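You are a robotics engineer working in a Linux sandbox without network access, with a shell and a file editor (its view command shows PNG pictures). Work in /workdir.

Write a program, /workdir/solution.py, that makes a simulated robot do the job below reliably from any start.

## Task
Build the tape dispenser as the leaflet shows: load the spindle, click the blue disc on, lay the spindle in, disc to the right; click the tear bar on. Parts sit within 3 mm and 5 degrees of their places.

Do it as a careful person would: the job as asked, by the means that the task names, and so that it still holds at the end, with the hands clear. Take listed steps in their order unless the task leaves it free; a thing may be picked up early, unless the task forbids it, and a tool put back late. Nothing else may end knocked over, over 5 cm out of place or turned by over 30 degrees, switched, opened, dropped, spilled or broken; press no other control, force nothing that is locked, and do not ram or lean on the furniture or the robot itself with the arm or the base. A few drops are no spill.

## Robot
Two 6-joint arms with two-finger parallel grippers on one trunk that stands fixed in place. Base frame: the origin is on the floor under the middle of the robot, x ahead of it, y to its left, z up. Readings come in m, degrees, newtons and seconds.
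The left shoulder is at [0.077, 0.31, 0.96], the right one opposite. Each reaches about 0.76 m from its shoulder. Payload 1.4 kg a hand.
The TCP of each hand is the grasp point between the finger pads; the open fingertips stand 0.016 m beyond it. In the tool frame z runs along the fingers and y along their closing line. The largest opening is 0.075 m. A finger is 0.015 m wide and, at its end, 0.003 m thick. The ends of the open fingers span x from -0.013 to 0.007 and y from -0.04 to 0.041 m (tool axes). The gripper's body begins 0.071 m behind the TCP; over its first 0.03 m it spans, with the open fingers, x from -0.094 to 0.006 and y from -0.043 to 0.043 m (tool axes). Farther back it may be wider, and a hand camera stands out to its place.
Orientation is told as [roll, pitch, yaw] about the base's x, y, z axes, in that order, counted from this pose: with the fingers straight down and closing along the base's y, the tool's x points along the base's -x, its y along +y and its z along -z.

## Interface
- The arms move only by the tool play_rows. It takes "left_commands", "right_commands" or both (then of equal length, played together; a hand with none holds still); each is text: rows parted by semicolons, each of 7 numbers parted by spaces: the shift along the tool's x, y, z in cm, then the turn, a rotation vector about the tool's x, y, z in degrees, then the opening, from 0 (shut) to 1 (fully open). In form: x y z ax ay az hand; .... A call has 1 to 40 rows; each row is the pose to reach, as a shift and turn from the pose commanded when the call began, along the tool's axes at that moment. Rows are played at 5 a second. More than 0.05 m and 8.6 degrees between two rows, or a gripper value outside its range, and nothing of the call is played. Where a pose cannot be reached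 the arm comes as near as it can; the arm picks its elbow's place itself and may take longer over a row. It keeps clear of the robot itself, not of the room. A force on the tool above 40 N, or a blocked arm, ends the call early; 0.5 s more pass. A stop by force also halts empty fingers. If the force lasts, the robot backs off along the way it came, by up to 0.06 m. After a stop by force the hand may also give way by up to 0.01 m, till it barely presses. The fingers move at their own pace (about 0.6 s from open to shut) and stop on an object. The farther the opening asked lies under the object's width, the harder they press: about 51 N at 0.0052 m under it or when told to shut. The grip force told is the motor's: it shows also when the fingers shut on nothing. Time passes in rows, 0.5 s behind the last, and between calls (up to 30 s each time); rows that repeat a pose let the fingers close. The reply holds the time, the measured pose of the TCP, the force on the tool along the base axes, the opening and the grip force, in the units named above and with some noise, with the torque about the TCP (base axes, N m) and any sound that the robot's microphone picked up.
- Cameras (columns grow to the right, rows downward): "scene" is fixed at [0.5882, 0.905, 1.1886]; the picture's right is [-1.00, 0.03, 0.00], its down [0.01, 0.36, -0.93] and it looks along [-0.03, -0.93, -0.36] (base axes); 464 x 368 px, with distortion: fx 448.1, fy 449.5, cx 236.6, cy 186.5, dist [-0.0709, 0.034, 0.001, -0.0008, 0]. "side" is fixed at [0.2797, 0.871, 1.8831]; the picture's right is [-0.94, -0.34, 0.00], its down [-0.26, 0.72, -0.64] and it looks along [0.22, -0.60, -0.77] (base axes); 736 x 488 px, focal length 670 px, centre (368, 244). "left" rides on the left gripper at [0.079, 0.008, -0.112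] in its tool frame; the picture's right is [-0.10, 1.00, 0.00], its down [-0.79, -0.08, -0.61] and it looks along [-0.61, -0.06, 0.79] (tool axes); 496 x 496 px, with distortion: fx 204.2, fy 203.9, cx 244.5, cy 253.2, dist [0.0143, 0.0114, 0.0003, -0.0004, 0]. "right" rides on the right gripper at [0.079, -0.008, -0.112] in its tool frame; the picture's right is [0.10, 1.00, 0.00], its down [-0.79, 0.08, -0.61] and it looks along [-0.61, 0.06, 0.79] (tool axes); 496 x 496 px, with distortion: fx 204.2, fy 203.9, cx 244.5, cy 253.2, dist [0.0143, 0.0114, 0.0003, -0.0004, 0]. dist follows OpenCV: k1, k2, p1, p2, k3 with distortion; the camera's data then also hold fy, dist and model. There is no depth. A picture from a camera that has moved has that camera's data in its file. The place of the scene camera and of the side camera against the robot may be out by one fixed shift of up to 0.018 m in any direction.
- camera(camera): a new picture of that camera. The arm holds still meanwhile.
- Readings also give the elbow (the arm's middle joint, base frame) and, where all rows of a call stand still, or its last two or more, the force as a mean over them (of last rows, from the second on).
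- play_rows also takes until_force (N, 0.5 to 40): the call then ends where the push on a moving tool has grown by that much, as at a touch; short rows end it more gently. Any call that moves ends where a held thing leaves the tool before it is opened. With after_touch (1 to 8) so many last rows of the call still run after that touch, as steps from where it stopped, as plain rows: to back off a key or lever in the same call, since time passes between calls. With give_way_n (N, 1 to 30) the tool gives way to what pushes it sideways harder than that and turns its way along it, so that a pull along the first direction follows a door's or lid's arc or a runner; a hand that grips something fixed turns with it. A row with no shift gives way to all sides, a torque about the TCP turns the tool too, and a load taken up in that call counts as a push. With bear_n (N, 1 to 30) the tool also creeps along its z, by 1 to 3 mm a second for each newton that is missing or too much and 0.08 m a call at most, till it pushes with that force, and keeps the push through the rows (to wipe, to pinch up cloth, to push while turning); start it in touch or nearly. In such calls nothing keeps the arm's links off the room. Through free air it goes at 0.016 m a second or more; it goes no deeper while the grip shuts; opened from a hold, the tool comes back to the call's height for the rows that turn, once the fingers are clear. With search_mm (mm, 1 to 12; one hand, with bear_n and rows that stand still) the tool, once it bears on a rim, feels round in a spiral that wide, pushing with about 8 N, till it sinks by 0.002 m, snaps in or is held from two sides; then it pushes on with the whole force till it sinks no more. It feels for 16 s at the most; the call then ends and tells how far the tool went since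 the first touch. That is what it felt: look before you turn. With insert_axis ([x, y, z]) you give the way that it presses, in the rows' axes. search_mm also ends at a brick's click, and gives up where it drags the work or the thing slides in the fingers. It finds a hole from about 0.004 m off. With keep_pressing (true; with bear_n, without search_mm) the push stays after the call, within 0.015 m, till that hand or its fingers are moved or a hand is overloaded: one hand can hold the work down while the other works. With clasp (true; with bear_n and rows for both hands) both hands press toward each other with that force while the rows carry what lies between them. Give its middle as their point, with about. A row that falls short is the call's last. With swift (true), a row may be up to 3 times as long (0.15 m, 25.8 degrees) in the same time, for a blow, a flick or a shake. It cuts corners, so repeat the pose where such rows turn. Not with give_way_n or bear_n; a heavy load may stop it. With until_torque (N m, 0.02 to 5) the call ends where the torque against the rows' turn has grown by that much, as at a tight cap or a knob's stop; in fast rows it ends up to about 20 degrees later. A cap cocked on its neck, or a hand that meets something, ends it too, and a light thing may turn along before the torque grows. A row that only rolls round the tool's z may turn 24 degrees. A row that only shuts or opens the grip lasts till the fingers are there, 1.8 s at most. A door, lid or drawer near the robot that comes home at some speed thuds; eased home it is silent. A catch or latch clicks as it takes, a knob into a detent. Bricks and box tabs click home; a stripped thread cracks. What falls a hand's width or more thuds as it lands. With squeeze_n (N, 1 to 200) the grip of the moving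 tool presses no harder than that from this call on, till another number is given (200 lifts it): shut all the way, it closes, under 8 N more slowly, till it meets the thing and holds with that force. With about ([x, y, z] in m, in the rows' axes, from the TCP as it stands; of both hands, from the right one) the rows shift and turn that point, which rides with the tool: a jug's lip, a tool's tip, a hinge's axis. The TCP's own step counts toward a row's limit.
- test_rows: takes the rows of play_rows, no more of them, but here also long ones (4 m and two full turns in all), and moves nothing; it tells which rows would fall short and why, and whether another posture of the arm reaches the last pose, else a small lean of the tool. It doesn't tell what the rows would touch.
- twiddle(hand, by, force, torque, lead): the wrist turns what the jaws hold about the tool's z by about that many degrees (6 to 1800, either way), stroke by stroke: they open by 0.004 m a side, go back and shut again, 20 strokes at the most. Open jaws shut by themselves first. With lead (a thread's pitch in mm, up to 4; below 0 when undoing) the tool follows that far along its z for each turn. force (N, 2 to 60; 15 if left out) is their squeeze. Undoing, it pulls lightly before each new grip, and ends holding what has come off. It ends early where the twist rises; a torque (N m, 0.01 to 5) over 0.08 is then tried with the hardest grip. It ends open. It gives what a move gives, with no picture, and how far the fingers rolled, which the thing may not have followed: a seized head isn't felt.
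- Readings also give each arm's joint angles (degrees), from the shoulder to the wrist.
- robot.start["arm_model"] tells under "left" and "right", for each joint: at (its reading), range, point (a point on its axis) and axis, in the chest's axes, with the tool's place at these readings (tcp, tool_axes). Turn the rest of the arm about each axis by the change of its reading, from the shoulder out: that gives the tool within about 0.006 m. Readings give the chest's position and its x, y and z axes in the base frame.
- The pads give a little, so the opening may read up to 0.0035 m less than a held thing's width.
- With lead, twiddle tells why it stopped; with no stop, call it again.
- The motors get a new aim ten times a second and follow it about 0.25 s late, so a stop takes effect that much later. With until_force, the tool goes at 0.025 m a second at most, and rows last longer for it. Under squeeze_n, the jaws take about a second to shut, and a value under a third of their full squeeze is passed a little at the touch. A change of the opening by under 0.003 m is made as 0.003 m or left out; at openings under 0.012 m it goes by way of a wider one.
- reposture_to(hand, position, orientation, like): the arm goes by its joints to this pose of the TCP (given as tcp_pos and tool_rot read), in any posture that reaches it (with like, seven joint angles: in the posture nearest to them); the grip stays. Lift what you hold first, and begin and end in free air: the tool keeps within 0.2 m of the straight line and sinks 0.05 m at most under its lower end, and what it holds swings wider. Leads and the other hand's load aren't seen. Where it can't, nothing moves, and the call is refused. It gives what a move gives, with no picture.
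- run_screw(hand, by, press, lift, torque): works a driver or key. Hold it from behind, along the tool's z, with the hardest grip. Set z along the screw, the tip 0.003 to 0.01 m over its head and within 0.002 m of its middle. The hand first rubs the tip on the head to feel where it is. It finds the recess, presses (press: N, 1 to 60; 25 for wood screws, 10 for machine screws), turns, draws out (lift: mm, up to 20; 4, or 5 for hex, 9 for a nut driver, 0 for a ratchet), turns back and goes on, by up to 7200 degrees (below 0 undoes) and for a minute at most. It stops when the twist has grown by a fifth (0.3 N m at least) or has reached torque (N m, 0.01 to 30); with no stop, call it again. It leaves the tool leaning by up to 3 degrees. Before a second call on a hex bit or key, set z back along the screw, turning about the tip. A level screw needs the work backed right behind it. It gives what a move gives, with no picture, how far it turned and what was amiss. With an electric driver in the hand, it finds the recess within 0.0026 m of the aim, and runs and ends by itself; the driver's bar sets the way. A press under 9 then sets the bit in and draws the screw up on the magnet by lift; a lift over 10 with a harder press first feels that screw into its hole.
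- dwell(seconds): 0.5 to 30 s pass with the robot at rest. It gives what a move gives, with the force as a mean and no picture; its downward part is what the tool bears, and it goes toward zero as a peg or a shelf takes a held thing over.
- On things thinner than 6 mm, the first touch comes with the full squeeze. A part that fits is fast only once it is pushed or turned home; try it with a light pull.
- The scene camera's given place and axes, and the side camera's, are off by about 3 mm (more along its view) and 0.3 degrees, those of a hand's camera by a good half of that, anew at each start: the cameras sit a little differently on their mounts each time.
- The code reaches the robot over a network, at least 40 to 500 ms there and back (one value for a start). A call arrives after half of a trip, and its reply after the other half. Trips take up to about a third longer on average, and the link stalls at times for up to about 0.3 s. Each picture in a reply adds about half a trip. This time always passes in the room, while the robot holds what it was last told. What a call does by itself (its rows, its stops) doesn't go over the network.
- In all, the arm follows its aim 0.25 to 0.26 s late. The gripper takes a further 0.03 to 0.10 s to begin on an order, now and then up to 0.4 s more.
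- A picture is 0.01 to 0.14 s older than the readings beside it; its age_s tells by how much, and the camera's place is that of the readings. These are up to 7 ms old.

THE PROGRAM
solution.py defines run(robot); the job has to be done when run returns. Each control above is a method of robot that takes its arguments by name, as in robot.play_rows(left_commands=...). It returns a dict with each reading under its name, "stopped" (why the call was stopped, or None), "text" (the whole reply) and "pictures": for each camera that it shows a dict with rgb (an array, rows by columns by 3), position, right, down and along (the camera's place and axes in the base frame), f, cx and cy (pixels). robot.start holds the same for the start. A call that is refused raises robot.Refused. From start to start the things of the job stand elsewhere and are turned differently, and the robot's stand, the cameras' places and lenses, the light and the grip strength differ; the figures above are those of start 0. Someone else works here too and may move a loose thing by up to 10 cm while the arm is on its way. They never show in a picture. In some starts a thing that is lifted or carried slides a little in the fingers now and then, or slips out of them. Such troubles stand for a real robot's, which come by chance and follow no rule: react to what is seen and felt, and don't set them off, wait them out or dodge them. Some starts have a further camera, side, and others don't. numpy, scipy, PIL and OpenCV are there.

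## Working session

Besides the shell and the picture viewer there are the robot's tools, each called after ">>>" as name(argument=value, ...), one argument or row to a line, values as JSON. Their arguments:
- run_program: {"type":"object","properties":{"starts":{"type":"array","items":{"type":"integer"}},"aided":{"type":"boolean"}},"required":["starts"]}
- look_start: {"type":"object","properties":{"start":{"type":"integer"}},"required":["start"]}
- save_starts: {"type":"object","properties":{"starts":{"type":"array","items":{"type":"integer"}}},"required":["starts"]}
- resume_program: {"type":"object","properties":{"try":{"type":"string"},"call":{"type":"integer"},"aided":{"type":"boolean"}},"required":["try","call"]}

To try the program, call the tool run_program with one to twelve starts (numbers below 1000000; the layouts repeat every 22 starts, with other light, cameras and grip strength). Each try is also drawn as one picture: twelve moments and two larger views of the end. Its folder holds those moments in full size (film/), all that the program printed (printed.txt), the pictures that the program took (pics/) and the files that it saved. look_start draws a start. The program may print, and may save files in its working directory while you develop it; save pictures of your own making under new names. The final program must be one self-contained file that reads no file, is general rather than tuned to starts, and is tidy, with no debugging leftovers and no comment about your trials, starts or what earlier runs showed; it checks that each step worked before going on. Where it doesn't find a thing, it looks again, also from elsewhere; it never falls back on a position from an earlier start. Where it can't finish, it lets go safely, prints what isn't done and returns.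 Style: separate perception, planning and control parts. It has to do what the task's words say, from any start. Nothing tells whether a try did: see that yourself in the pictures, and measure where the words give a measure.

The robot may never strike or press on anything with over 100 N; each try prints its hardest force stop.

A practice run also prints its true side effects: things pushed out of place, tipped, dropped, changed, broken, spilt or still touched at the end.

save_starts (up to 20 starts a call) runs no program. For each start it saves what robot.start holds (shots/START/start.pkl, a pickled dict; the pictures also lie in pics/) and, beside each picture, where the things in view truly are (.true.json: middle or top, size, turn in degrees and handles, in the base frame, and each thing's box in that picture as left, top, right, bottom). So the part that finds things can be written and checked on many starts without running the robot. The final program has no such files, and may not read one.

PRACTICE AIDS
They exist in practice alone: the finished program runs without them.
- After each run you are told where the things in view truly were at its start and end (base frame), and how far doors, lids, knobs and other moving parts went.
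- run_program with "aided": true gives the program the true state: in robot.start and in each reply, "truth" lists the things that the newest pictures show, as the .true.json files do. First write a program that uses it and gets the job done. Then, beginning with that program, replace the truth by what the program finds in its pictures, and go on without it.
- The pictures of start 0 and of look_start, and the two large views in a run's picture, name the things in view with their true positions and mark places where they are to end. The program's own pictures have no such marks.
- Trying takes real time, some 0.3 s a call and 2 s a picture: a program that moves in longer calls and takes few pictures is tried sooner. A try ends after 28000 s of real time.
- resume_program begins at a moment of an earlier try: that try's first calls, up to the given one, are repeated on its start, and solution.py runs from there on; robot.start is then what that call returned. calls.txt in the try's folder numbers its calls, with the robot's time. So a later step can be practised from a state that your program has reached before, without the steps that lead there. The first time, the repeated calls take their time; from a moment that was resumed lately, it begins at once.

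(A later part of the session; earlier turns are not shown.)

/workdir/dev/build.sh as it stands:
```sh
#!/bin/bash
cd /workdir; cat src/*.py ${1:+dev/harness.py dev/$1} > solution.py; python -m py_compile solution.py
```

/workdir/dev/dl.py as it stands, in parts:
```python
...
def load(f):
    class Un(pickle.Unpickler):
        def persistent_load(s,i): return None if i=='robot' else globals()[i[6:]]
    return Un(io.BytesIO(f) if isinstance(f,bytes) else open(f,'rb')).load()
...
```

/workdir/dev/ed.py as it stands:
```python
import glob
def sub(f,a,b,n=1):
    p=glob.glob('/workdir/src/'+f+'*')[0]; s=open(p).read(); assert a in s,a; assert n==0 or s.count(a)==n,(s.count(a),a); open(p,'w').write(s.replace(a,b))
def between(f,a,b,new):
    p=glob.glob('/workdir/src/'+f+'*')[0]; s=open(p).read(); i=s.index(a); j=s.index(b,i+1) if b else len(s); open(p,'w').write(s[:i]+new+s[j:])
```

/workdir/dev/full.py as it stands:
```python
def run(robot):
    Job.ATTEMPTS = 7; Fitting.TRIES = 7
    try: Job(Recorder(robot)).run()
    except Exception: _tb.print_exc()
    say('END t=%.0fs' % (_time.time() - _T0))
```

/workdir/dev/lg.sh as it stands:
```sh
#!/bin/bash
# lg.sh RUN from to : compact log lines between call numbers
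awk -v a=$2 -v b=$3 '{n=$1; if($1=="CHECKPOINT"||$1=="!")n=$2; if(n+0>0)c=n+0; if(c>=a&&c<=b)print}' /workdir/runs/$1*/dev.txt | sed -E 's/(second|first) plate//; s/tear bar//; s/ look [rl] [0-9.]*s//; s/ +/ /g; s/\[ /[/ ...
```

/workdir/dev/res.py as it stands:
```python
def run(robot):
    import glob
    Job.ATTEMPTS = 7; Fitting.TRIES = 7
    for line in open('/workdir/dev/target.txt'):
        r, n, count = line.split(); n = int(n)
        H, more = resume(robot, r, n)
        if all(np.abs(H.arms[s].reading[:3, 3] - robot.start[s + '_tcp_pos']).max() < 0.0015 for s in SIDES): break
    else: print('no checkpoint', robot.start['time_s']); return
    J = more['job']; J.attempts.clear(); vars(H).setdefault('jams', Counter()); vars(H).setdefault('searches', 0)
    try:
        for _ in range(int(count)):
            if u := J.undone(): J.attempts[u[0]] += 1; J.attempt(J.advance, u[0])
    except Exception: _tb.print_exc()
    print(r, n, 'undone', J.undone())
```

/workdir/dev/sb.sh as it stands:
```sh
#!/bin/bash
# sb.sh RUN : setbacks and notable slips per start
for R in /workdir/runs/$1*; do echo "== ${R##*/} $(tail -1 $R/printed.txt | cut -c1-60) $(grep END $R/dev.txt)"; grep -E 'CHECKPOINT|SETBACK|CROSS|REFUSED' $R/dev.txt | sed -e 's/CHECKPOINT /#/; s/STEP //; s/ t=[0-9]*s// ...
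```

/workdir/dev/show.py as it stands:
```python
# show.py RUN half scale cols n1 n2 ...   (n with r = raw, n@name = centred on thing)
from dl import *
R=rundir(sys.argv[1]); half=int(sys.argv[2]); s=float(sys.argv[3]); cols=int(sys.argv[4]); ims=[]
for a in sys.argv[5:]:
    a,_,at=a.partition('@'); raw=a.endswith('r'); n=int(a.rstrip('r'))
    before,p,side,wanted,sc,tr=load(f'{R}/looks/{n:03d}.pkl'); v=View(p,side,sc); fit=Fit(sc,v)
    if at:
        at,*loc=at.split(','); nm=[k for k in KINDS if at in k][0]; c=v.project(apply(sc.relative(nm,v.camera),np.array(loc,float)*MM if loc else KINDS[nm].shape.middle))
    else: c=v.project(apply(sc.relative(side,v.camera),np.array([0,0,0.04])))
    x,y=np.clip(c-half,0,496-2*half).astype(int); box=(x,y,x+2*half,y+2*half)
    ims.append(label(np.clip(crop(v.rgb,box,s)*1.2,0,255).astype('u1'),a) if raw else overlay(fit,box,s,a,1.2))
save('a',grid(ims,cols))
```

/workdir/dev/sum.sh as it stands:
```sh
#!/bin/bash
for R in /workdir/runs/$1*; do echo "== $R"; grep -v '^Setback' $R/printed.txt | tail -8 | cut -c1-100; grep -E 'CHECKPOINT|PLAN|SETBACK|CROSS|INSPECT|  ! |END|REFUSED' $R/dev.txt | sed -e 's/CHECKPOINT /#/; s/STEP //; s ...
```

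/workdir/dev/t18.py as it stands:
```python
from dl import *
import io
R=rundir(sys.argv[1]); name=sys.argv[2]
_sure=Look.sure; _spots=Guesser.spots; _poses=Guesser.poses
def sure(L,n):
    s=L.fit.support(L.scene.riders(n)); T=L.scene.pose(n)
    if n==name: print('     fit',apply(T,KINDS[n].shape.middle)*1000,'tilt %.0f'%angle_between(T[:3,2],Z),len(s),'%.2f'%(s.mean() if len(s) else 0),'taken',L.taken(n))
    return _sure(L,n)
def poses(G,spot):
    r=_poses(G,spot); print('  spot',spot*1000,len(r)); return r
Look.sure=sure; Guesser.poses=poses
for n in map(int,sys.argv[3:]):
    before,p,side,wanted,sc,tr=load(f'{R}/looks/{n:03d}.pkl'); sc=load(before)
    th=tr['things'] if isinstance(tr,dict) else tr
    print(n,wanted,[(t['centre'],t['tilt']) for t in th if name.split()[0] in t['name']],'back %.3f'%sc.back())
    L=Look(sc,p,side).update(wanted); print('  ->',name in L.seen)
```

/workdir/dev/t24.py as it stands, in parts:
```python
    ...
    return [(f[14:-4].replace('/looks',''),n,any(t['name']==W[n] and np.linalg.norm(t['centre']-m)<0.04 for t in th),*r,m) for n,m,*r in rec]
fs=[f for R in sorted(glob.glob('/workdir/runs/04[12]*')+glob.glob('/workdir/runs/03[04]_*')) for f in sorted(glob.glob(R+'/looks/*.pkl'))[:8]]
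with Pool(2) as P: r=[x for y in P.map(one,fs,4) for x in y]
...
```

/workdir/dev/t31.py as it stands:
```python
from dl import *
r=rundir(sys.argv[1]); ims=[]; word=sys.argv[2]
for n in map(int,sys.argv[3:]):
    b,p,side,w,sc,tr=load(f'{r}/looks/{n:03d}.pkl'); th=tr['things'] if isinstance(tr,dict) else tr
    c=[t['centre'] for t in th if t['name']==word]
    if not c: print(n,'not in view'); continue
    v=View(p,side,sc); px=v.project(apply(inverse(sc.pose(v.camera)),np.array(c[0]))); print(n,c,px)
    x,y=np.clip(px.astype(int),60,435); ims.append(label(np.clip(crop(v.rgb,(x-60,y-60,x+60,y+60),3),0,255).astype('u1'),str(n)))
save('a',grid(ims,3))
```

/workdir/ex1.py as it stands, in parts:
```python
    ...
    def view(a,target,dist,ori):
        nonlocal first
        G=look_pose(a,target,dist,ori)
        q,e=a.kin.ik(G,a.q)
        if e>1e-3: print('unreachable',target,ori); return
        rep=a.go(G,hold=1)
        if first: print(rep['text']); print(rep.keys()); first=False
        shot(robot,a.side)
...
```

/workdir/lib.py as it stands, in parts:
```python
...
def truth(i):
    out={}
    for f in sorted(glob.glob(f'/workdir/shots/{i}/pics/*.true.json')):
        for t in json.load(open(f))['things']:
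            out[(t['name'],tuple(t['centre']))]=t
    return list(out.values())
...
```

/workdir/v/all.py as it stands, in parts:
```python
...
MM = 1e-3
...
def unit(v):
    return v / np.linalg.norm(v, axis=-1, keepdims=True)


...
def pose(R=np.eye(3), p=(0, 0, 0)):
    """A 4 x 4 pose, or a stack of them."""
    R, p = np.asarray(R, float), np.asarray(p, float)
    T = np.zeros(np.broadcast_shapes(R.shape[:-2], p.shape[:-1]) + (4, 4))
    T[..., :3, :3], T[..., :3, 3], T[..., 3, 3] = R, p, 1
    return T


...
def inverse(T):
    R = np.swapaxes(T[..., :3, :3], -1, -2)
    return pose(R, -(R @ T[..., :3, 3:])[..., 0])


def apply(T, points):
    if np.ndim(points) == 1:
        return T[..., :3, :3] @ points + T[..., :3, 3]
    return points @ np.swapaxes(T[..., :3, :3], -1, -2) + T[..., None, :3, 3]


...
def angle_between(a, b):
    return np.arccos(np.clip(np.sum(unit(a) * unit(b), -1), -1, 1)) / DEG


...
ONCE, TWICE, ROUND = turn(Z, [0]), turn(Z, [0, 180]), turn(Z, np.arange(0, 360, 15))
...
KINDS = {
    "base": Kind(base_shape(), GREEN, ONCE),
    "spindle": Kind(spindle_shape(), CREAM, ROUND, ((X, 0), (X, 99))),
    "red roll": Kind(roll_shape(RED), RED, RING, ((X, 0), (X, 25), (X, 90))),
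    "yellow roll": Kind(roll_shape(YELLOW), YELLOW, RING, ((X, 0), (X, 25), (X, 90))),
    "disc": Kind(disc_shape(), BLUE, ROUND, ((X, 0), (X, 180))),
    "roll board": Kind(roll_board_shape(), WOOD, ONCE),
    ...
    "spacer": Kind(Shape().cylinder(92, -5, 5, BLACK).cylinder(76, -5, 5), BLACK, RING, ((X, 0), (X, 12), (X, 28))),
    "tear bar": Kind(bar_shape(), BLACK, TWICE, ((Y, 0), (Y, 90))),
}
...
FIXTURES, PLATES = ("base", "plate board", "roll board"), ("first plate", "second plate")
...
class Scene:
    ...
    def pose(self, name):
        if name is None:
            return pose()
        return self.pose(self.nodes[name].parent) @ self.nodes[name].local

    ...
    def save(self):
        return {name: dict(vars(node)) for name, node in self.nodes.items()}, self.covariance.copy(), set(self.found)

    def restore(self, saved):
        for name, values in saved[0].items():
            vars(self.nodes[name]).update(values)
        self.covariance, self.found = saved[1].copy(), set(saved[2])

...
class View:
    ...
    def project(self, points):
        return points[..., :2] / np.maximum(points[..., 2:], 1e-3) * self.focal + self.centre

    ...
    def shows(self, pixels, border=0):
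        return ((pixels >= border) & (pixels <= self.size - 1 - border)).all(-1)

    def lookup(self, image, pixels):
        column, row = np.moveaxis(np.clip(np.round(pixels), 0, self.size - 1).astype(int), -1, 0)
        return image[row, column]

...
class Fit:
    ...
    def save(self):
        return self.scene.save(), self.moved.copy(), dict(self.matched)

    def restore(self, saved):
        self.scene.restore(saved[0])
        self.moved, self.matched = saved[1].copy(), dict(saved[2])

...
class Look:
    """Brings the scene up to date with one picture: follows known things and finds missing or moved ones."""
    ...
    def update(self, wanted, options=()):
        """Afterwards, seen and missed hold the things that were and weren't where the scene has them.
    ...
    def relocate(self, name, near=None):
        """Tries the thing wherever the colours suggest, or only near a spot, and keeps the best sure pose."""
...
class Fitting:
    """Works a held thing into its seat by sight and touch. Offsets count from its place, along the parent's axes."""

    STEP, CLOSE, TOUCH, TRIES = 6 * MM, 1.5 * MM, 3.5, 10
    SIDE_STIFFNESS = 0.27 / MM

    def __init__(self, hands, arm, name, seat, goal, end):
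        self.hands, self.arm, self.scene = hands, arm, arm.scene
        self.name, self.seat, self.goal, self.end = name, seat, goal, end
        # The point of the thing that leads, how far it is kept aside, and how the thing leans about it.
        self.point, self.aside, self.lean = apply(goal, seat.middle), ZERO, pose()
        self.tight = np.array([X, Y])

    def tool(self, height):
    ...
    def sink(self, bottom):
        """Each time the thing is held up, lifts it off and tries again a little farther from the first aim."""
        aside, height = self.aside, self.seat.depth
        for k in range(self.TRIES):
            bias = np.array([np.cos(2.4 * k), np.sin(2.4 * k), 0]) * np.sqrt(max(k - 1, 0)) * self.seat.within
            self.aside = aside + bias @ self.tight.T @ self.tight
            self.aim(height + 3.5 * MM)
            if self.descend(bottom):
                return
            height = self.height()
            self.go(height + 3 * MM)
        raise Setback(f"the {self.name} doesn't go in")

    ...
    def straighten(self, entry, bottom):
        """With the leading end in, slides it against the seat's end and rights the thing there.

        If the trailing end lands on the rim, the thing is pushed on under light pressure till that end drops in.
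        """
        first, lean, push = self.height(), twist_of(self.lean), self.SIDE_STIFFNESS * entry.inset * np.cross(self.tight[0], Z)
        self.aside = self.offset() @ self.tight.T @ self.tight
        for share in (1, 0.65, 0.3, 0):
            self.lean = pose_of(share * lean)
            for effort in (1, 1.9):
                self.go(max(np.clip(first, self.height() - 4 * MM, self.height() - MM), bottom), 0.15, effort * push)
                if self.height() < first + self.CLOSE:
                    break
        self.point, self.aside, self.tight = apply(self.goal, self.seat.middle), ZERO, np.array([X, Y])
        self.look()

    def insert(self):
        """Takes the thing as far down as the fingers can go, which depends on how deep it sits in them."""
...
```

View /workdir/v/a.png

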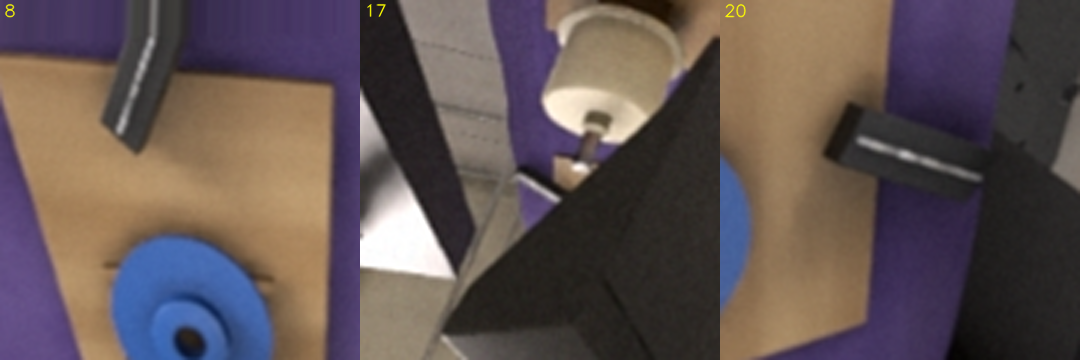

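```bash
cd /workdir/dev; export OMP_NUM_THREADS=1 OPENBLAS_NUM_THREADS=1; cat > /tmp/e.py <<'E'
import sys; sys.path.insert(0,"/workdir/dev")
from ed import *
sub('b','BLACK, TWICE, ((Y, 0), (Y, 90))),','BLACK, TWICE, ((Y, 0), (X, 11), (Y, 90))),')
E
python /tmp/e.py; python t18.py 042_start85 "tear bar" 20 2>&1 | cut -c1-100 | head -6; cat > t32.py <<'E'
from dl import *
from multiprocessing import Pool
W={'tear bar':'tear bar','spacer':'spacer ring','spindle':'tape spindle','disc':'blue end disc','red roll':'red tape roll','yellow roll':'yellow tape roll'}
def one(r):
    sc=None; when={}; truth={}
    for k,f in enumerate(sorted(glob.glob(r+'/looks/*.pkl'))[:8]):
        b,p,side,w,sc2,tr=load(f)
        if len(w)<5: break
        sc=sc or load(b); L=Look(sc,p,side).update(w)
        for t in (tr['things'] if isinstance(tr,dict) else tr): truth[t['name']]=t['centre']
        for n in L.seen: when.setdefault(n,k+1)
    bad={n:np.round((apply(sc.pose(n),KINDS[n].shape.middle)-truth[W[n]])*1000) for n in W if n in sc.found and np.linalg.norm(apply(sc.pose(n),KINDS[n].shape.middle)-truth[W[n]])>0.018}
    return '%s views %d bar %s spacer %s last %d missing %s bad %s'%(r[14:],k,when.get('tear bar'),when.get('spacer'),max(when.values()),sorted(KINDS.keys()-sc.found),bad)
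with Pool(2) as P:
    for s in P.imap(one,sorted(glob.glob('/workdir/runs/'+sys.argv[1]+'*'))): print(s,flush=True)
E
timeout 560 python t32.py "04[12]"
```

```text
20 ('base', 'spindle', 'red roll', 'yellow roll', 'disc', 'roll board', 'plate board', 'first plate'
  spot [ 249.82 -329.18    0.  ] 3
     fit [ 230.36 -324.87  759.97] tilt 4 30 0.51 taken False
     fit [ 237.81 -331.55  780.6 ] tilt 89 40 0.33 taken False
     fit [ 233.27 -332.17  772.3 ] tilt 90 25 0.33 taken False
  spot [ 518.07 -460.18    0.  ] 4
041_start46 views 6 bar 2 spacer 1 last 2 missing [] bad {}
041_start48 views 6 bar 2 spacer 1 last 2 missing ['red roll'] bad {}
041_start60 views 7 bar 1 spacer 3 last 3 missing [] bad {}
041_start64 views 6 bar 2 spacer 1 last 2 missing [] bad {}
041_start65 views 6 bar 2 spacer 1 last 5 missing [] bad {}
041_start67 views 6 bar 2 spacer 1 last 2 missing [] bad {}
041_start69 views 6 bar 2 spacer 1 last 2 missing [] bad {}
041_start72 views 6 bar 2 spacer 1 last 2 missing [] bad {}
041_start74 views 6 bar 2 spacer 1 last 2 missing [] bad {}
041_start79 views 6 bar 1 spacer 1 last 1 missing [] bad {}
041_start83 views 6 bar 2 spacer 1 last 2 missing [] bad {'tear bar': array([21.,  3., -4.]), 'disc': array([19.,  4., -2.])}
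041_start84 views 6 bar 2 spacer 1 last 2 missing [] bad {}
042_start44 views 6 bar 2 spacer 1 last 2 missing [] bad {'tear bar': array([-15., -11.,  -1.]), 'disc': array([-14., -13.,  -3.])}
042_start49 views 6 bar 2 spacer 2 last 2 missing [] bad {}
042_start51 views 6 bar 2 spacer 2 last 2 missing [] bad {}
042_start53 views 6 bar 2 spacer 1 last 2 missing [] bad {}
042_start55 views 6 bar 2 spacer 1 last 2 missing [] bad {'disc': array([-10., -15.,  -2.])}
042_start56 views 7 bar 2 spacer 3 last 3 missing [] bad {}
042_start76 views 6 bar 1 spacer 1 last 2 missing [] bad {}
042_start80 views 6 bar 2 spacer 1 last 2 missing [] bad {}
042_start81 views 6 bar 2 spacer 1 last 2 missing [] bad {}
042_start85 views 6 bar None spacer 1 last 2 missing ['tear bar'] bad {}
042_start89 views 6 bar 2 spacer 1 last 2 missing [] bad {}
042_start96 views 6 bar 2 spacer 1 last 2 missing [] bad {}
```

```bash
cd /workdir/dev; export OMP_NUM_THREADS=1 OPENBLAS_NUM_THREADS=1; cat > /tmp/e.py <<'E'
import sys; sys.path.insert(0,"/workdir/dev")
from ed import *
sub('b','BLACK, TWICE, ((Y, 0), (X, 11), (Y, 90))),','BLACK, TWICE, ((Y, 0), (Y, 90))),')
E
python /tmp/e.py; ls ../runs/041_start48/looks | grep pkl | head -8 | tr '\n' ' '; python t18.py 041_start48 "red roll" 5 8 11 14 17 20 2>&1 | cut -c1-100 | grep -v "spot.* 0$" | head -50; rm -f ../v/a.png; python t31.py 041_start48 "red tape roll" 5 11 17
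```

```text
005.pkl 008.pkl 011.pkl 014.pkl 017.pkl 020.pkl 022.pkl 025.pkl 5 ('base', 'spindle', 'red roll', 'yellow roll', 'disc', 'roll board', 'plate board', 'first plate',
  spot [482.01  37.62   0.  ] 2
  spot [659.09  59.76   0.  ] 1
  spot [354.18 146.76   0.  ] 3
  spot [652.59 319.53   0.  ] 1
  spot [621.18 131.06   0.  ] 1
  spot [432.71  21.12   0.  ] 3
  spot [347.29 345.21   0.  ] 1
     fit [329.01 344.02 760.2 ] tilt 33 113 0.34 taken True
  spot [370.5  426.44   0.  ] 1
     fit [328.97 344.28 760.32] tilt 34 113 0.35 taken True
  spot [370.5  263.97   0.  ] 1
     fit [328.3  342.85 761.24] tilt 30 123 0.35 taken True
  spot [521.37 391.63   0.  ] 3
  spot [567.79 321.99   0.  ] 2
  spot [474.95 461.26   0.  ] 2
  spot [ 395.42 -175.86    0.  ] 2
  spot [ 352.74 -111.84    0.  ] 2
  spot [440.93 254.6    0.  ] 4
  spot [ 457.57 -110.47    0.  ] 2
  spot [519.73 201.2    0.  ] 1
  spot [ 563.22 -364.26    0.  ] 2
  spot [ 639.34 -255.52    0.  ] 2
  spot [486.88   7.7    0.  ] 2
  spot [ 518.07 -329.18    0.  ] 4
  -> False
8 ('base', 'spindle', 'red roll', 'yellow roll', 'disc', 'roll board', 'plate board', 'first plate',
  spot [ 274.77 -185.69    0.  ] 3
  spot [231.1   13.94   0.  ] 3
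  spot [499.35  57.61   0.  ] 3
  -> False
11 ('base', 'spindle', 'red roll', 'yellow roll', 'disc', 'roll board', 'plate board', 'first plate'
  -> False
14 ('base', 'spindle', 'red roll', 'yellow roll', 'disc', 'roll board', 'plate board', 'first plate'
  -> False
17 ('base', 'spindle', 'red roll', 'yellow roll', 'disc', 'roll board', 'plate board', 'first plate'
  spot [382.1  321.99   0.  ] 1
     fit [329.41 333.18 760.7 ] tilt 28 101 0.51 taken False
  spot [335.68 252.36   0.  ] 1
     fit [329.39 333.09 760.79] tilt 29 104 0.49 taken True
  -> True
20 ('base', 'spindle', 'red roll', 'yellow roll', 'disc', 'roll board', 'plate board', 'first plate'
  -> False
5 [[0.326, 0.336, 0.771]] [308.32  90.51]
11 [[0.326, 0.336, 0.771]] [425.49 -38.94]
17 [[0.326, 0.336, 0.771]] [171.49 101.64]
```

View /workdir/v/a.png

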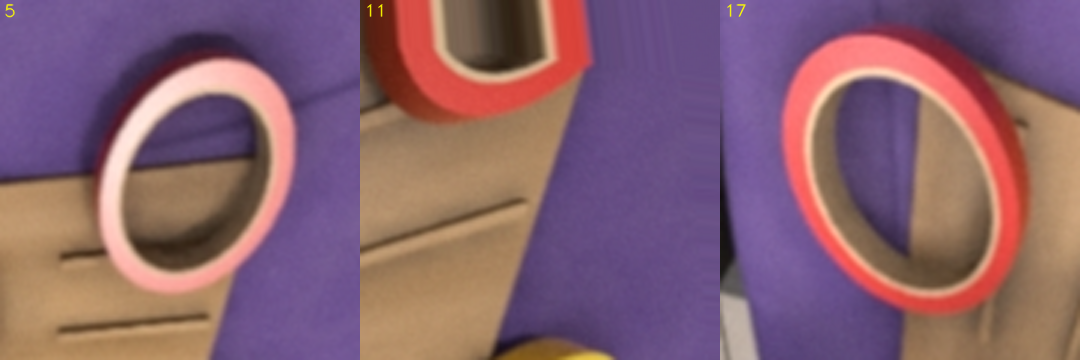

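```bash
cd /workdir/dev; export OMP_NUM_THREADS=1 OPENBLAS_NUM_THREADS=1; cat > t33.py <<'E'
from dl import *
from multiprocessing import Pool
W={'tear bar':'tear bar','spacer':'spacer ring','spindle':'tape spindle','disc':'blue end disc','red roll':'red tape roll','yellow roll':'yellow tape roll'}
names=sys.argv[1].split(',')
if len(sys.argv)>2: exec(sys.argv[2])
def one(f):
    b,p,side,w,sc,tr=load(f); out=[]
    if len(w)<5 or not set(FIXTURES)&sc.found: return []
    th={t['name']:t for t in (tr['things'] if isinstance(tr,dict) else tr)}; L=Look(sc,p,side)
    for n in names:
        if W[n] not in th: continue
        t=th[W[n]]; px=L.view.project(apply(inverse(sc.pose(L.view.camera)),np.array(t['centre'])))
        if not L.view.shows(px,25) or L.view.lookup(L.view.hidden,px): continue
        sv=L.fit.save(); sc.found.discard(n); ok=L.relocate(n)
        tilt=angle_between(sc.pose(n)[:3,2],Z); tt=t['tilt']
        if n!='disc' and n!='spindle': tilt=min(tilt,180-tilt); tt=min(tt,180-tt)
        d=np.linalg.norm(apply(sc.pose(n),KINDS[n].shape.middle)-t['centre'])
        out.append((n,'none' if not ok else 'false' if d>0.04 else 'tilt' if abs(tilt-tt)>7 else 'good',f[14:-4].replace('/looks',''),round(tilt),tt)); L.fit.restore(sv)
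    return out
fs=[f for R in sorted(glob.glob('/workdir/runs/04[12]*')+glob.glob('/workdir/runs/034_*')) for f in sorted(glob.glob(R+'/looks/*.pkl'))[:6]]
t0=time.time()
with Pool(2) as P: r=[x for y in P.map(one,fs,4) for x in y]
for n in names: print(n,dict(Counter(x[1] for x in r if x[0]==n)),[x[2:] for x in r if x[0]==n and x[1] in('tilt','false')][:8])
print('%.0fs'%(time.time()-t0))
E
timeout 550 python t33.py "red roll,yellow roll,spacer"
```

```text
red roll {'good': 79, 'tilt': 15, 'none': 4} [('034_start47/017', 22, 12), ('034_start52/011', 26, 6), ('034_start54/005', 20, 12), ('034_start58/017', 19, 11), ('034_start59/005', 19, 7), ('034_start62/011', 25, 11), ('041_start46/017', 23, 12), ('041_start69/017', 24, 12)]
yellow roll {'good': 144, 'false': 24, 'none': 25, 'tilt': 7} [('034_start33/020', 18, 7), ('034_start45/020', 25, 7), ('034_start47/017', 19, 0), ('034_start52/020', 23, 15), ('034_start58/008', 13, 12), ('034_start61/008', 14, 14), ('034_start62/020', 4, 11), ('034_start63/011', 22, 0)]
spacer {'good': 179, 'none': 32, 'tilt': 1} [('041_start72/005', 7, 0)]
73s
```

```bash
cd /workdir/dev; export OMP_NUM_THREADS=1 OPENBLAS_NUM_THREADS=1; sed -i "s/round(tilt),tt)); L.fit/round(tilt),tt,round(d*1000))); L.fit/" t33.py; timeout 550 python t33.py "yellow roll" | cut -c1-700; python t18.py 034_start58 "yellow roll" 8 | cut -c1-200 | tail -4;  rm -f ../v/a.png; python show.py 034_start58 110 2 2 8@"yellow roll" 11@"red roll"
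```

```text
yellow roll {'good': 144, 'false': 24, 'none': 25, 'tilt': 7} [('034_start33/020', 18, 7, 76), ('034_start45/020', 25, 7, 91), ('034_start47/017', 19, 0, 10), ('034_start52/020', 23, 15, 52), ('034_start58/008', 13, 12, 65), ('034_start61/008', 14, 14, 48), ('034_start62/020', 4, 11, 42), ('034_start63/011', 22, 0, 12)]
31s
  spot [636.6  488.06   0.  ] 4
  spot [ 674.03 -316.7     0.  ] 0
  spot [ 524.31 -191.93    0.  ] 0
  -> True
```

View /workdir/v/a.png

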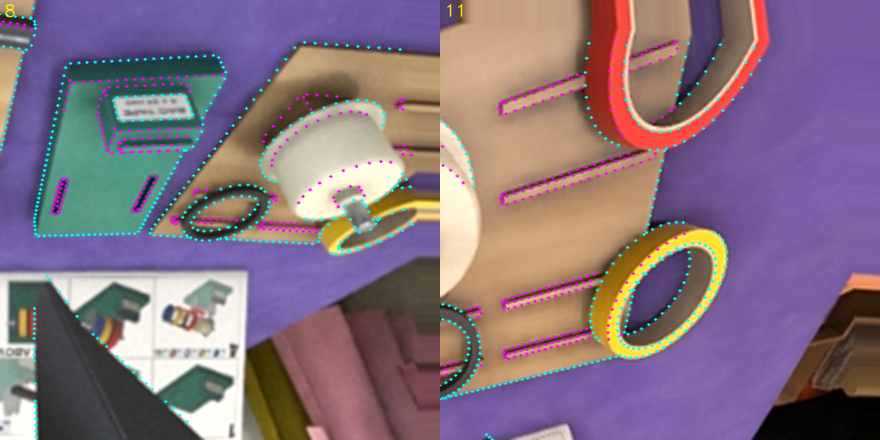

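```bash
cd /workdir/dev; export OMP_NUM_THREADS=1 OPENBLAS_NUM_THREADS=1; 
V='
def mk(t):
    for n,c in (("red roll",RED),("yellow roll",YELLOW)): KINDS[n]=Kind(roll_shape(c),c,RING,tuple((X,a) for a in t))
def al(deg):
    def alike(self,a,b):
        gap = twist_of(inverse(a) @ b @ self.kind.symmetry)
        near = np.linalg.norm(gap[:, :3], axis=1) < max(0.02, self.kind.shape.radius / 3)
        return (near & (np.linalg.norm(gap[:, 3:], axis=1) < deg * DEG)).any()
    Guesser.alike=alike
'
for v in "mk((0,12,90))" "mk((0,12,25,90)); al(12)" "mk((0,25,90)); al(15)" "mk((0,12,90)); al(12)"; do echo "$v"; timeout 250 python t33.py "red roll,yellow roll" "$V$v" | cut -c1-90; done
```

```text
mk((0,12,90))
red roll {'good': 96, 'none': 2} []
yellow roll {'good': 175, 'false': 7, 'tilt': 3, 'none': 15} [('034_start45/020', 9, 7, 52
41s
mk((0,12,25,90)); al(12)
red roll {'good': 94, 'tilt': 2, 'none': 2} [('041_start48/005', 27, 11, 13), ('042_start8
yellow roll {'good': 166, 'false': 16, 'tilt': 3, 'none': 15} [('034_start33/020', 11, 7, 
64s
mk((0,25,90)); al(15)
red roll {'good': 91, 'tilt': 5, 'none': 2} [('034_start47/017', 22, 12, 3), ('034_start52
yellow roll {'good': 150, 'false': 24, 'none': 23, 'tilt': 3} [('034_start33/020', 18, 7, 
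48s
mk((0,12,90)); al(12)
red roll {'good': 96, 'none': 2} []
yellow roll {'good': 175, 'false': 7, 'tilt': 3, 'none': 15} [('034_start45/020', 9, 7, 52
45s
```

```bash
cd /workdir/dev; export OMP_NUM_THREADS=1 OPENBLAS_NUM_THREADS=1; cat > /tmp/e.py <<'E'
import sys; sys.path.insert(0,"/workdir/dev")
from ed import *
sub('b','((X, 0), (X, 25), (X, 90))','((X, 0), (X, 12), (X, 90))',2)
E
python /tmp/e.py; sed -i "s/if n!='disc' and n!='spindle': tilt=min/if n=='tear bar': tilt=tt\n        if n!='disc' and n!='spindle': tilt=min/" t33.py
timeout 250 python t33.py "tear bar,spindle,disc" | cut -c1-300; timeout 250 python t33.py "tear bar" 'KINDS["tear bar"]=Kind(bar_shape(), BLACK, TWICE, ((Y, 0), (X,11),(Y, 90)))' | cut -c1-300;  timeout 250 python t33.py "spacer,disc" 'KINDS["spacer"]=Kind(KINDS["spacer"].shape, BLACK, RING, ((X, 0), (X,12))); KINDS["disc"]=Kind(disc_shape(), BLUE, ROUND, ((X, 0), (X,12),(X, 180)))' | cut -c1-300
```

```text
tear bar {'good': 86, 'none': 14} []
spindle {'good': 144, 'none': 10} []
disc {'good': 145, 'none': 5, 'tilt': 3} [('041_start72/008', 179, 0, 11), ('042_start44/008', 179, 0, 18), ('042_start56/008', 179, 0, 13)]
55s
tear bar {'good': 90, 'none': 10} []
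30s
spacer {'good': 179, 'none': 32, 'tilt': 1} [('041_start72/005', 7, 0, 14)]
disc {'good': 147, 'none': 3, 'tilt': 3} [('041_start72/008', 179, 0, 11), ('042_start44/008', 179, 0, 18), ('042_start56/008', 179, 0, 13)]
44s
```

```bash
cd /workdir; cat > /tmp/e.py <<'E'
import sys; sys.path.insert(0,"/workdir/dev")
from ed import *
sub('b','BLUE, ROUND, ((X, 0), (X, 180))','BLUE, ROUND, ((X, 0), (X, 12))')
sub('b','BLACK, TWICE, ((Y, 0), (Y, 90))),','BLACK, TWICE, ((Y, 0), (X, 11), (Y, 90))),')
E
python /tmp/e.py; printf '042_start51 246 3\n042_start80 227 3\n042_start81 293 3\n042_start96 259 2\n042_start53 280 2\n' > dev/target.txt; dev/build.sh res.py
```

```text
(no output)
```

>>> resume_program(
  try="042_start51",
  call=246,
  aided=true,
)

```text
start 51: the program ran to its end; ended at 675 s after 60 calls; force stops 0; side effects: none; picture: runs/046_start51/film.png
truly, at the start (base frame, m): dispenser base middle [0.484, -0.054, 0.798], turned -94.0 degrees; side plate middle [0.485, -0.242, 0.804], turned -90.0 degrees; side plate middle [0.485, -0.298, 0.804], turned -90.0 degrees; tape spindle middle [0.39, 0.1, 0.827], turned -90.0 degrees; red tape roll middle [0.349, 0.226, 0.775], turned -27.0 degrees; yellow tape roll middle [0.526, 0.284, 0.773], turned 114.0 degrees; spacer ring middle [0.515, 0.1, 0.771], turned -90.0 degrees; blue end disc middle [0.393, -0.228, 0.773], turned -4.0 degrees; tear bar middle [0.286, -0.253, 0.764], turned 15.0 degrees; side plate board middle [0.415, -0.27, 0.762], turned -90.0 degrees; tape roll board middle [0.45, 0.16, 0.772], turned -90.0 degrees
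truly, at the end (base frame, m): dispenser base middle [0.484, -0.054, 0.798], turned -94.0 degrees; side plate middle [0.515, -0.105, 0.808], turned -94.0 degrees; side plate middle [0.522, -0.007, 0.808], turned -94.0 degrees; tape spindle middle [0.518, -0.057, 0.837], turned 176.0 degrees; red tape roll middle [0.52, -0.04, 0.837], turned 176.0 degrees; yellow tape roll middle [0.518, -0.074, 0.837], turned -4.0 degrees; spacer ring middle [0.519, -0.057, 0.837], turned 176.0 degrees; blue end disc middle [0.516, -0.094, 0.837], turned 176.0 degrees; tear bar middle [0.396, -0.048, 0.846], turned -94.0 degrees; tape roll board middle [0.45, 0.16, 0.772], turned -90.0 degrees; side plate board middle [0.415, -0.27, 0.762], turned -90.0 degrees; tape dispenser leaflet middle [0.776, 0.125, 0.883], turned -100.0 degrees
042_start51 246 undone []
```

>>> resume_program(
  try="042_start81",
  call=293,
  aided=true,
)

```text
start 81: the program ran to its end; ended at 750 s after 39 calls; force stops 0; side effects: none; picture: runs/047_start81/film.png
truly, at the start (base frame, m): dispenser base middle [0.457, -0.067, 0.798], turned 95.0 degrees; side plate middle [0.478, -0.236, 0.804], turned -89.0 degrees; side plate middle [0.479, -0.292, 0.804], turned -89.0 degrees; tape spindle middle [0.336, 0.085, 0.827], turned -113.0 degrees; red tape roll middle [0.305, 0.239, 0.768], turned -147.0 degrees; yellow tape roll middle [0.471, 0.251, 0.774], turned 173.0 degrees; spacer ring middle [0.509, 0.099, 0.771], turned -92.0 degrees; blue end disc middle [0.388, -0.266, 0.773], turned -89.0 degrees; tear bar middle [0.302, -0.347, 0.765], turned 78.0 degrees; tape roll board middle [0.446, 0.161, 0.772], turned -92.0 degrees; side plate board middle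 [0.408, -0.265, 0.762], turned -89.0 degrees
truly, at the end (base frame, m): dispenser base middle [0.457, -0.067, 0.798], turned 95.0 degrees; side plate middle [0.418, -0.022, 0.808], turned -84.0 degrees; side plate middle [0.427, -0.118, 0.808], turned -85.0 degrees; tape spindle middle [0.422, -0.07, 0.837], turned 5.0 degrees; red tape roll middle [0.424, -0.087, 0.837], turned 5.0 degrees; yellow tape roll middle [0.421, -0.054, 0.837], turned 5.0 degrees; spacer ring middle [0.423, -0.07, 0.837], turned 5.0 degrees; blue end disc middle [0.419, -0.034, 0.837], turned -175.0 degrees; tear bar middle [0.544, -0.058, 0.846], turned -85.0 degrees; side plate board middle [0.408, -0.265, 0.762], turned -89.0 degrees; tape dispenser leaflet middle [0.79, 0.07, 0.883], turned -85.0 degrees; tape roll board middle [0.447, 0.161, 0.772], turned -92.0 degrees
042_start81 293 undone []
```

>>> resume_program(
  try="042_start80",
  call=227,
  aided=true,
)

```text
start 80: the program ran to its end; ended at 550 s after 79 calls; force stops 0; side effects: none; picture: runs/048_start80/film.png
truly, at the start (base frame, m): dispenser base middle [0.452, -0.024, 0.798], turned -83.0 degrees; side plate middle [0.485, -0.192, 0.804], turned -90.0 degrees; side plate middle [0.485, -0.248, 0.804], turned -90.0 degrees; tape spindle middle [0.39, 0.15, 0.827], turned -90.0 degrees; red tape roll middle [0.359, 0.317, 0.771], turned 44.0 degrees; yellow tape roll middle [0.512, 0.34, 0.772], turned -163.0 degrees; spacer ring middle [0.515, 0.15, 0.771], turned -90.0 degrees; blue end disc middle [0.378, -0.283, 0.768], turned -7.0 degrees; tear bar middle [0.325, -0.178, 0.765], turned -94.0 degrees; side plate board middle [0.415, -0.22, 0.762], turned -90.0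 degrees; tape roll board middle [0.45, 0.21, 0.772], turned -90.0 degrees
truly, at the end (base frame, m): dispenser base middle [0.452, -0.024, 0.798], turned -83.0 degrees; side plate middle [0.493, -0.068, 0.809], turned -83.0 degrees; side plate middle [0.481, 0.029, 0.808], turned -83.0 degrees; tape spindle middle [0.487, -0.021, 0.838], turned 7.0 degrees; red tape roll middle [0.485, -0.004, 0.837], turned -173.0 degrees; yellow tape roll middle [0.49, -0.038, 0.837], turned 7.0 degrees; spacer ring middle [0.488, -0.021, 0.837], turned 7.0 degrees; blue end disc middle [0.492, -0.058, 0.838], turned -173.0 degrees; tear bar middle [0.408, -0.408, 0.757], turned -90.0 degrees; side plate board middle [0.415, -0.22, 0.762], turned -90.0 degrees; bagged beige trousers middle [0.702, -0.473, 0.779], turned -103.0 degrees; folded sarong middle [0.703, -0.474, 0.759], turned -103.0 degrees; open laundry bag middle [0.715, -0.477, 0.771]; tape roll board middle [0.45, 0.21, 0.772], turned -90.0 degrees
042_start80 227 undone ['ridge']
```

>>> resume_program(
  try="042_start96",
  call=259,
  aided=true,
)

```text
start 96: the program ran to its end; ended at 713 s after 102 calls; force stops 0; side effects: td spindle is still touched; picture: runs/049_start96/film.png
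truly, at the start (base frame, m): dispenser base middle [0.555, -0.135, 0.798], turned 90.0 degrees; side plate middle [0.535, -0.292, 0.804], turned -90.0 degrees; side plate middle [0.535, -0.348, 0.804], turned -90.0 degrees; tape spindle middle [0.367, 0.007, 0.819], turned 53.0 degrees; red tape roll middle [0.415, 0.197, 0.775], turned -5.0 degrees; yellow tape roll middle [0.582, 0.227, 0.774], turned 97.0 degrees; spacer ring middle [0.565, 0.05, 0.771], turned -90.0 degrees; blue end disc middle [0.445, -0.32, 0.773], turned -90.0 degrees; tear bar middle [0.359, -0.415, 0.759], turned -171.0 degrees; side plate board middle [0.465, -0.32, 0.762], turned -90.0 degrees; tape roll board middle [0.5, 0.11, 0.772], turned -90.0 degrees
truly, at the end (base frame, m): dispenser base middle [0.555, -0.135, 0.798], turned 90.0 degrees; side plate middle [0.52, -0.183, 0.808], turned -90.0 degrees; side plate middle [0.52, -0.086, 0.808], turned -90.0 degrees; tape spindle middle [0.517, -0.134, 0.9], turned 1.0 degrees; red tape roll middle [0.518, -0.151, 0.9], turned 0.0 degrees; yellow tape roll middle [0.518, -0.117, 0.9], turned 0.0 degrees; spacer ring middle [0.517, -0.134, 0.9], turned -1.0 degrees; blue end disc middle [0.517, -0.097, 0.901], turned 0.0 degrees; tear bar middle [0.643, -0.135, 0.847], turned -91.0 degrees; tape roll board middle [0.5, 0.11, 0.772], turned -90.0 degrees; side plate board middle [0.465, -0.32, 0.762], turned -90.0 degrees; tape dispenser leaflet middle [0.821, 0.054, 0.883], turned -82.0 degrees
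truly, parts that move: perfume bottle trigger turns from 0 (shut) to 16 (open) degrees: -0 at the start, -0 to -0 on the way, -0 at the end
Setback: the spindle sticks on its way in
042_start96 259 undone ['notches', 'ridge']
```

```bash
cd /workdir; dev/sb.sh 049; dev/lg.sh 049_start96 259 400 130 | grep -v " te \[" | cut -c1-95 | head -70
```

```text
== 049_start96 042_start96 259 undone ['notches', 'ridge'] 
   #323 notches #1 SETBACK the spindle sticks on its way in
CHECKPOINT 259 STEP notches #0 t=575s
PLAN right cost 7.3 pitch 70 w 70 
277 seen off [1.4 1.3 33. ] rot [0.4 -0.2 0.3] F [0. -0.2 2.1]
280 seen off [0.7 4.2 12. ] rot [-10. -0.2 -0.2] F [-4.4 -1.7 1.3]
281 go 6.0 off [-1. 3.6 9.1] rot [-10.3 0.5 -0.2] F [-1.4 -0.2 2.7]
282 go 3.1 off [-1.6 3.5 8.4] rot [-10.1 0.9 0.2] F [-2. -0.1 3.2]
283 seen off [-1.8 4.7 8.2] rot [-10.1 0.9 0. ] F [-2. -0.1 3.2]
284 go 11.2 off [-0.4 3.8 12.6] rot [-10.1 0.2 0.2] F [-0.3 -0. -3.4]
286 seen off [0.5 3.7 10.1] rot [-10.4 -0.1 -0.1] F [-0.1 -0.4 -1.3]
287 go 4.1 off [-1.7 3.9 8.3] rot [-10. 0.9 -0.2] F [-2. -1.1 2.9]
288 go 2.3 off [-1.4 3.2 7.8] rot [-10.1 1. 0. ] F [0.2 -0.1 4. ]
289 seen off [-2. 4. 8.2] rot [-10.2 1. -0.1] F [0.2 -0.1 4. ]
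290 go 11.2 off [-0. 3.4 12.2] rot [-10.1 0.2 0.1] F [0.8 0.1 -3.2]
293 seen off [0.2 3.6 11.2] rot [-10.1 0. 0.2] F [2.7 1.1 -2. ]
294 go 5.2 off [-1.3 4.1 8.3] rot [-10.2 0.6 -0. ] F [0.1 -0.1 2.8]
295 go 2.3 off [-2.1 4.1 7.1] rot [-10.2 0.8 -0.1] F [-2.6 -1.5 3.7]
296 seen off [-2.4 4.2 8. ] rot [-10.2 0.9 -0.2] F [-2.6 -1.5 3.7]
297 go 11.0 off [0.1 4. 10.8] rot [-9.9 0. -0.2] F [-0. 0.1 -3.4]
300 seen off [1.5 4.6 9.5] rot [-9.9 -0.2 -0.1] F [-1.2 -0.6 -1.2]
301 go 3.5 off [-2.1 4.3 7.8] rot [-10.2 0.8 -0.3] F [-0.5 -1.1 2.7]
302 go 1.8 off [-1.8 3.9 7.3] rot [-10.2 0.9 -0.1] F [-1.6 -1.3 2.8]
303 seen off [-2.2 4.2 8.1] rot [-10.2 0.9 -0.3] F [-1.6 -1.3 2.8]
304 go 11.1 off [0.9 3.6 11.8] rot [-10. -0. 0.2] F [3.4 1. -2.7]
307 seen off [-0.8 3.6 11. ] rot [-9.9 -0.2 0.1] F [3.5 0.8 -2.1]
308 go 5.0 off [-2.1 4.7 7.6] rot [-10. 0.5 -0.3] F [-0.7 0.1 2.5]
309 go 1.6 off [-2.4 4.5 3.5] rot [-10. 0.5 -0.2] F [-0.6 0.2 2.4]
310 seen off [-2.4 4.6 4.3] rot [-10.1 -0. -0.2] F [-0.6 0.2 2.4]
311 go 3.3 off [-3. -1.8 4.1] rot [-10.1 0.1 0.3] F [-3.7 -3. 2.8]
312 go 3.1 off [-2.4 -0.7 3.4] rot [-6.9 0.1 -0.1] F [-2.3 -1.8 1.2]
313 go 2.4 off [-2.6 -1.2 3.7] rot [-3.1 0.1 -0.1] F [-4.1 -2.6 2. ]
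314 go 2.7 off [-2.5 -1. 4.5] rot [-0.3 0.2 -0.2] F [-5.7 -3. 2.3]
315 seen off [-3. -0.2 4.6] rot [-0.2 0.1 -0.5] F [-5.7 -3. 2.3]
316 go 0.0 off [-2.3 -0.6 4.3] rot [-0.2 1.1 0. ] F [4.1 -0.2 1.3]
317 seen off [-2.5 -0.2 4.4] rot [-0. 1.3 0. ] F [4.1 -0.2 1.3]
318 go -1.6 off [-2.7 -0.5 3.8] rot [-0.1 1.2 -0. ] F [-2. -2. 2.8]
319 seen off [-2.5 -0.2 3.4] rot [-0.2 1.1 0.1] F [-2. -2. 2.8]
INSPECT [-0.1 -0.1 1.2] 1
CHECKPOINT 323 STEP notches #1 t=750s
PLAN spindle left cost 5.1 pitch 30 w 12 
342 seen off [3.1 -6.3 41.3] rot [-2.9 -3. 0.3] F [-0.2 -0.5 -0.1]
344 
CROSS [-0.7 1.7 0.8 0.2 0.1 -0.2]
348 seen off [-0.2 0.4 34.5] rot [3.9 -0.7 -0.2] F [-2.7 2.7 1.2]
349 go 28.5 off [1. 1. 20.7] rot [4.2 -1.5 0.6] F [-2.8 3. 1. ]
350 seen off [0.9 1.5 19.7] rot [4. -1.7 0.5] F [-2.8 3. 1. ]
351 go 18.7 off [0.9 -0.4 18. ] rot [4.9 -0.2 0.1] F [-0.9 -0.2 1.2]
352 go 17.0 off [0.2 0.3 21. ] rot [3.8 0.3 0.4] F [0.1 0. -4.5]
353 go 19.7 off [0.3 0.5 23.7] rot [2.1 0.6 0.4] F [0.6 0.2 -4.7]
354 go 19.7 off [-0.3 -0.2 21.8] rot [1.9 0.5 0.3] F [-3.1 1.3 2. ]
355 go 19.7 off [-0.3 0.7 25.3] rot [0.7 0.9 0.4] F [0.5 -0.1 -4.4]
356 go 21.3 off [-1.2 -0.3 26. ] rot [0.3 0.8 0.4] F [-1.4 -0.3 -3.8]
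357 seen off [-1. 0.8 25.1] rot [0.4 0.6 0.3] F [-1.4 -0.3 -3.8]
358 go 19.1 off [0.9 1.7 23.9] rot [0.6 0.7 -0.4] F [-3.7 1.9 2.3]
359 seen off [-0.5 1.5 24.8] rot [0.6 0.8 -0.4] F [-3.7 1.9 2.3]
SETBACK the spindle sticks on its way in
```

```bash
cd /workdir; for r in 046 047 048; do dev/sum.sh $r 300; done
```

```text
== /workdir/runs/046_start51
042_start51 246 undone []

#246 ridge #0 | tear bar right 6.5 p10w70  |  ! 303 {'heard': 'snap'} | 

== /workdir/runs/047_start81
042_start81 293 undone []

#293 ridge #0 | tear bar right 5.5 p40w18  |  ! 329 {'heard': 'snap'} | 

== /workdir/runs/048_start80
042_start80 227 undone ['ridge']

#227 notches #0 | 
#232 notches #1 | spindle right 5.6 p40w12  | CROSS [-0.7 0.2 2.2 -0.5 -0.4 0. ] | I spindle [0.2 0.6 -1.2] 0 | 
#273 ridge #0 | tear bar right 14.7 p70w70 via table [400. -410. 0.] | I tear bar [0.3 0.5 -0.6] 1 | 
```

```bash
cd /workdir; cat > /tmp/e.py <<'E'
import sys; sys.path.insert(0,"/workdir/dev")
from ed import *
sub('g','''    STEP, CLOSE, TOUCH, TRIES = 6 * MM, 1.5 * MM, 3.5, 10
    SIDE_STIFFNESS = 0.27 / MM
''','''    STEP, CLOSE, TRIES = 6 * MM, 1.5 * MM, 10
    TOUCH, THRUST = 3.5, 1.3  # newtons
''')
sub('g','''            bias = np.array([np.cos(2.4 * k), np.sin(2.4 * k), 0]) * np.sqrt(max(k - 1, 0)) * self.seat.within
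            self.aside = aside + bias @ self.tight.T @ self.tight
''','''            zigzag, spiral = [1.3 * (-1) ** k * (k // 2)], np.sqrt(max(k - 1, 0)) * np.array([np.cos(2.4 * k), np.sin(2.4 * k)])
            self.aside = aside + self.seat.within * np.dot(zigzag if len(self.tight) == 1 else spiral, self.tight)
''')
sub('g','self.SIDE_STIFFNESS * entry.inset * np.cross(self.tight[0], Z)','self.THRUST * np.sign(entry.inset) * unit(self.end)')
E
python /tmp/e.py; python - <<'E'
import numpy as np
Z=np.eye(3)[2]; e=np.array([0,-1.,0]); print(np.cross(np.cross(Z,e),Z), e)
E
dev/build.sh full.py
```

```text
[ 0. -1.  0.] [ 0. -1.  0.]
```

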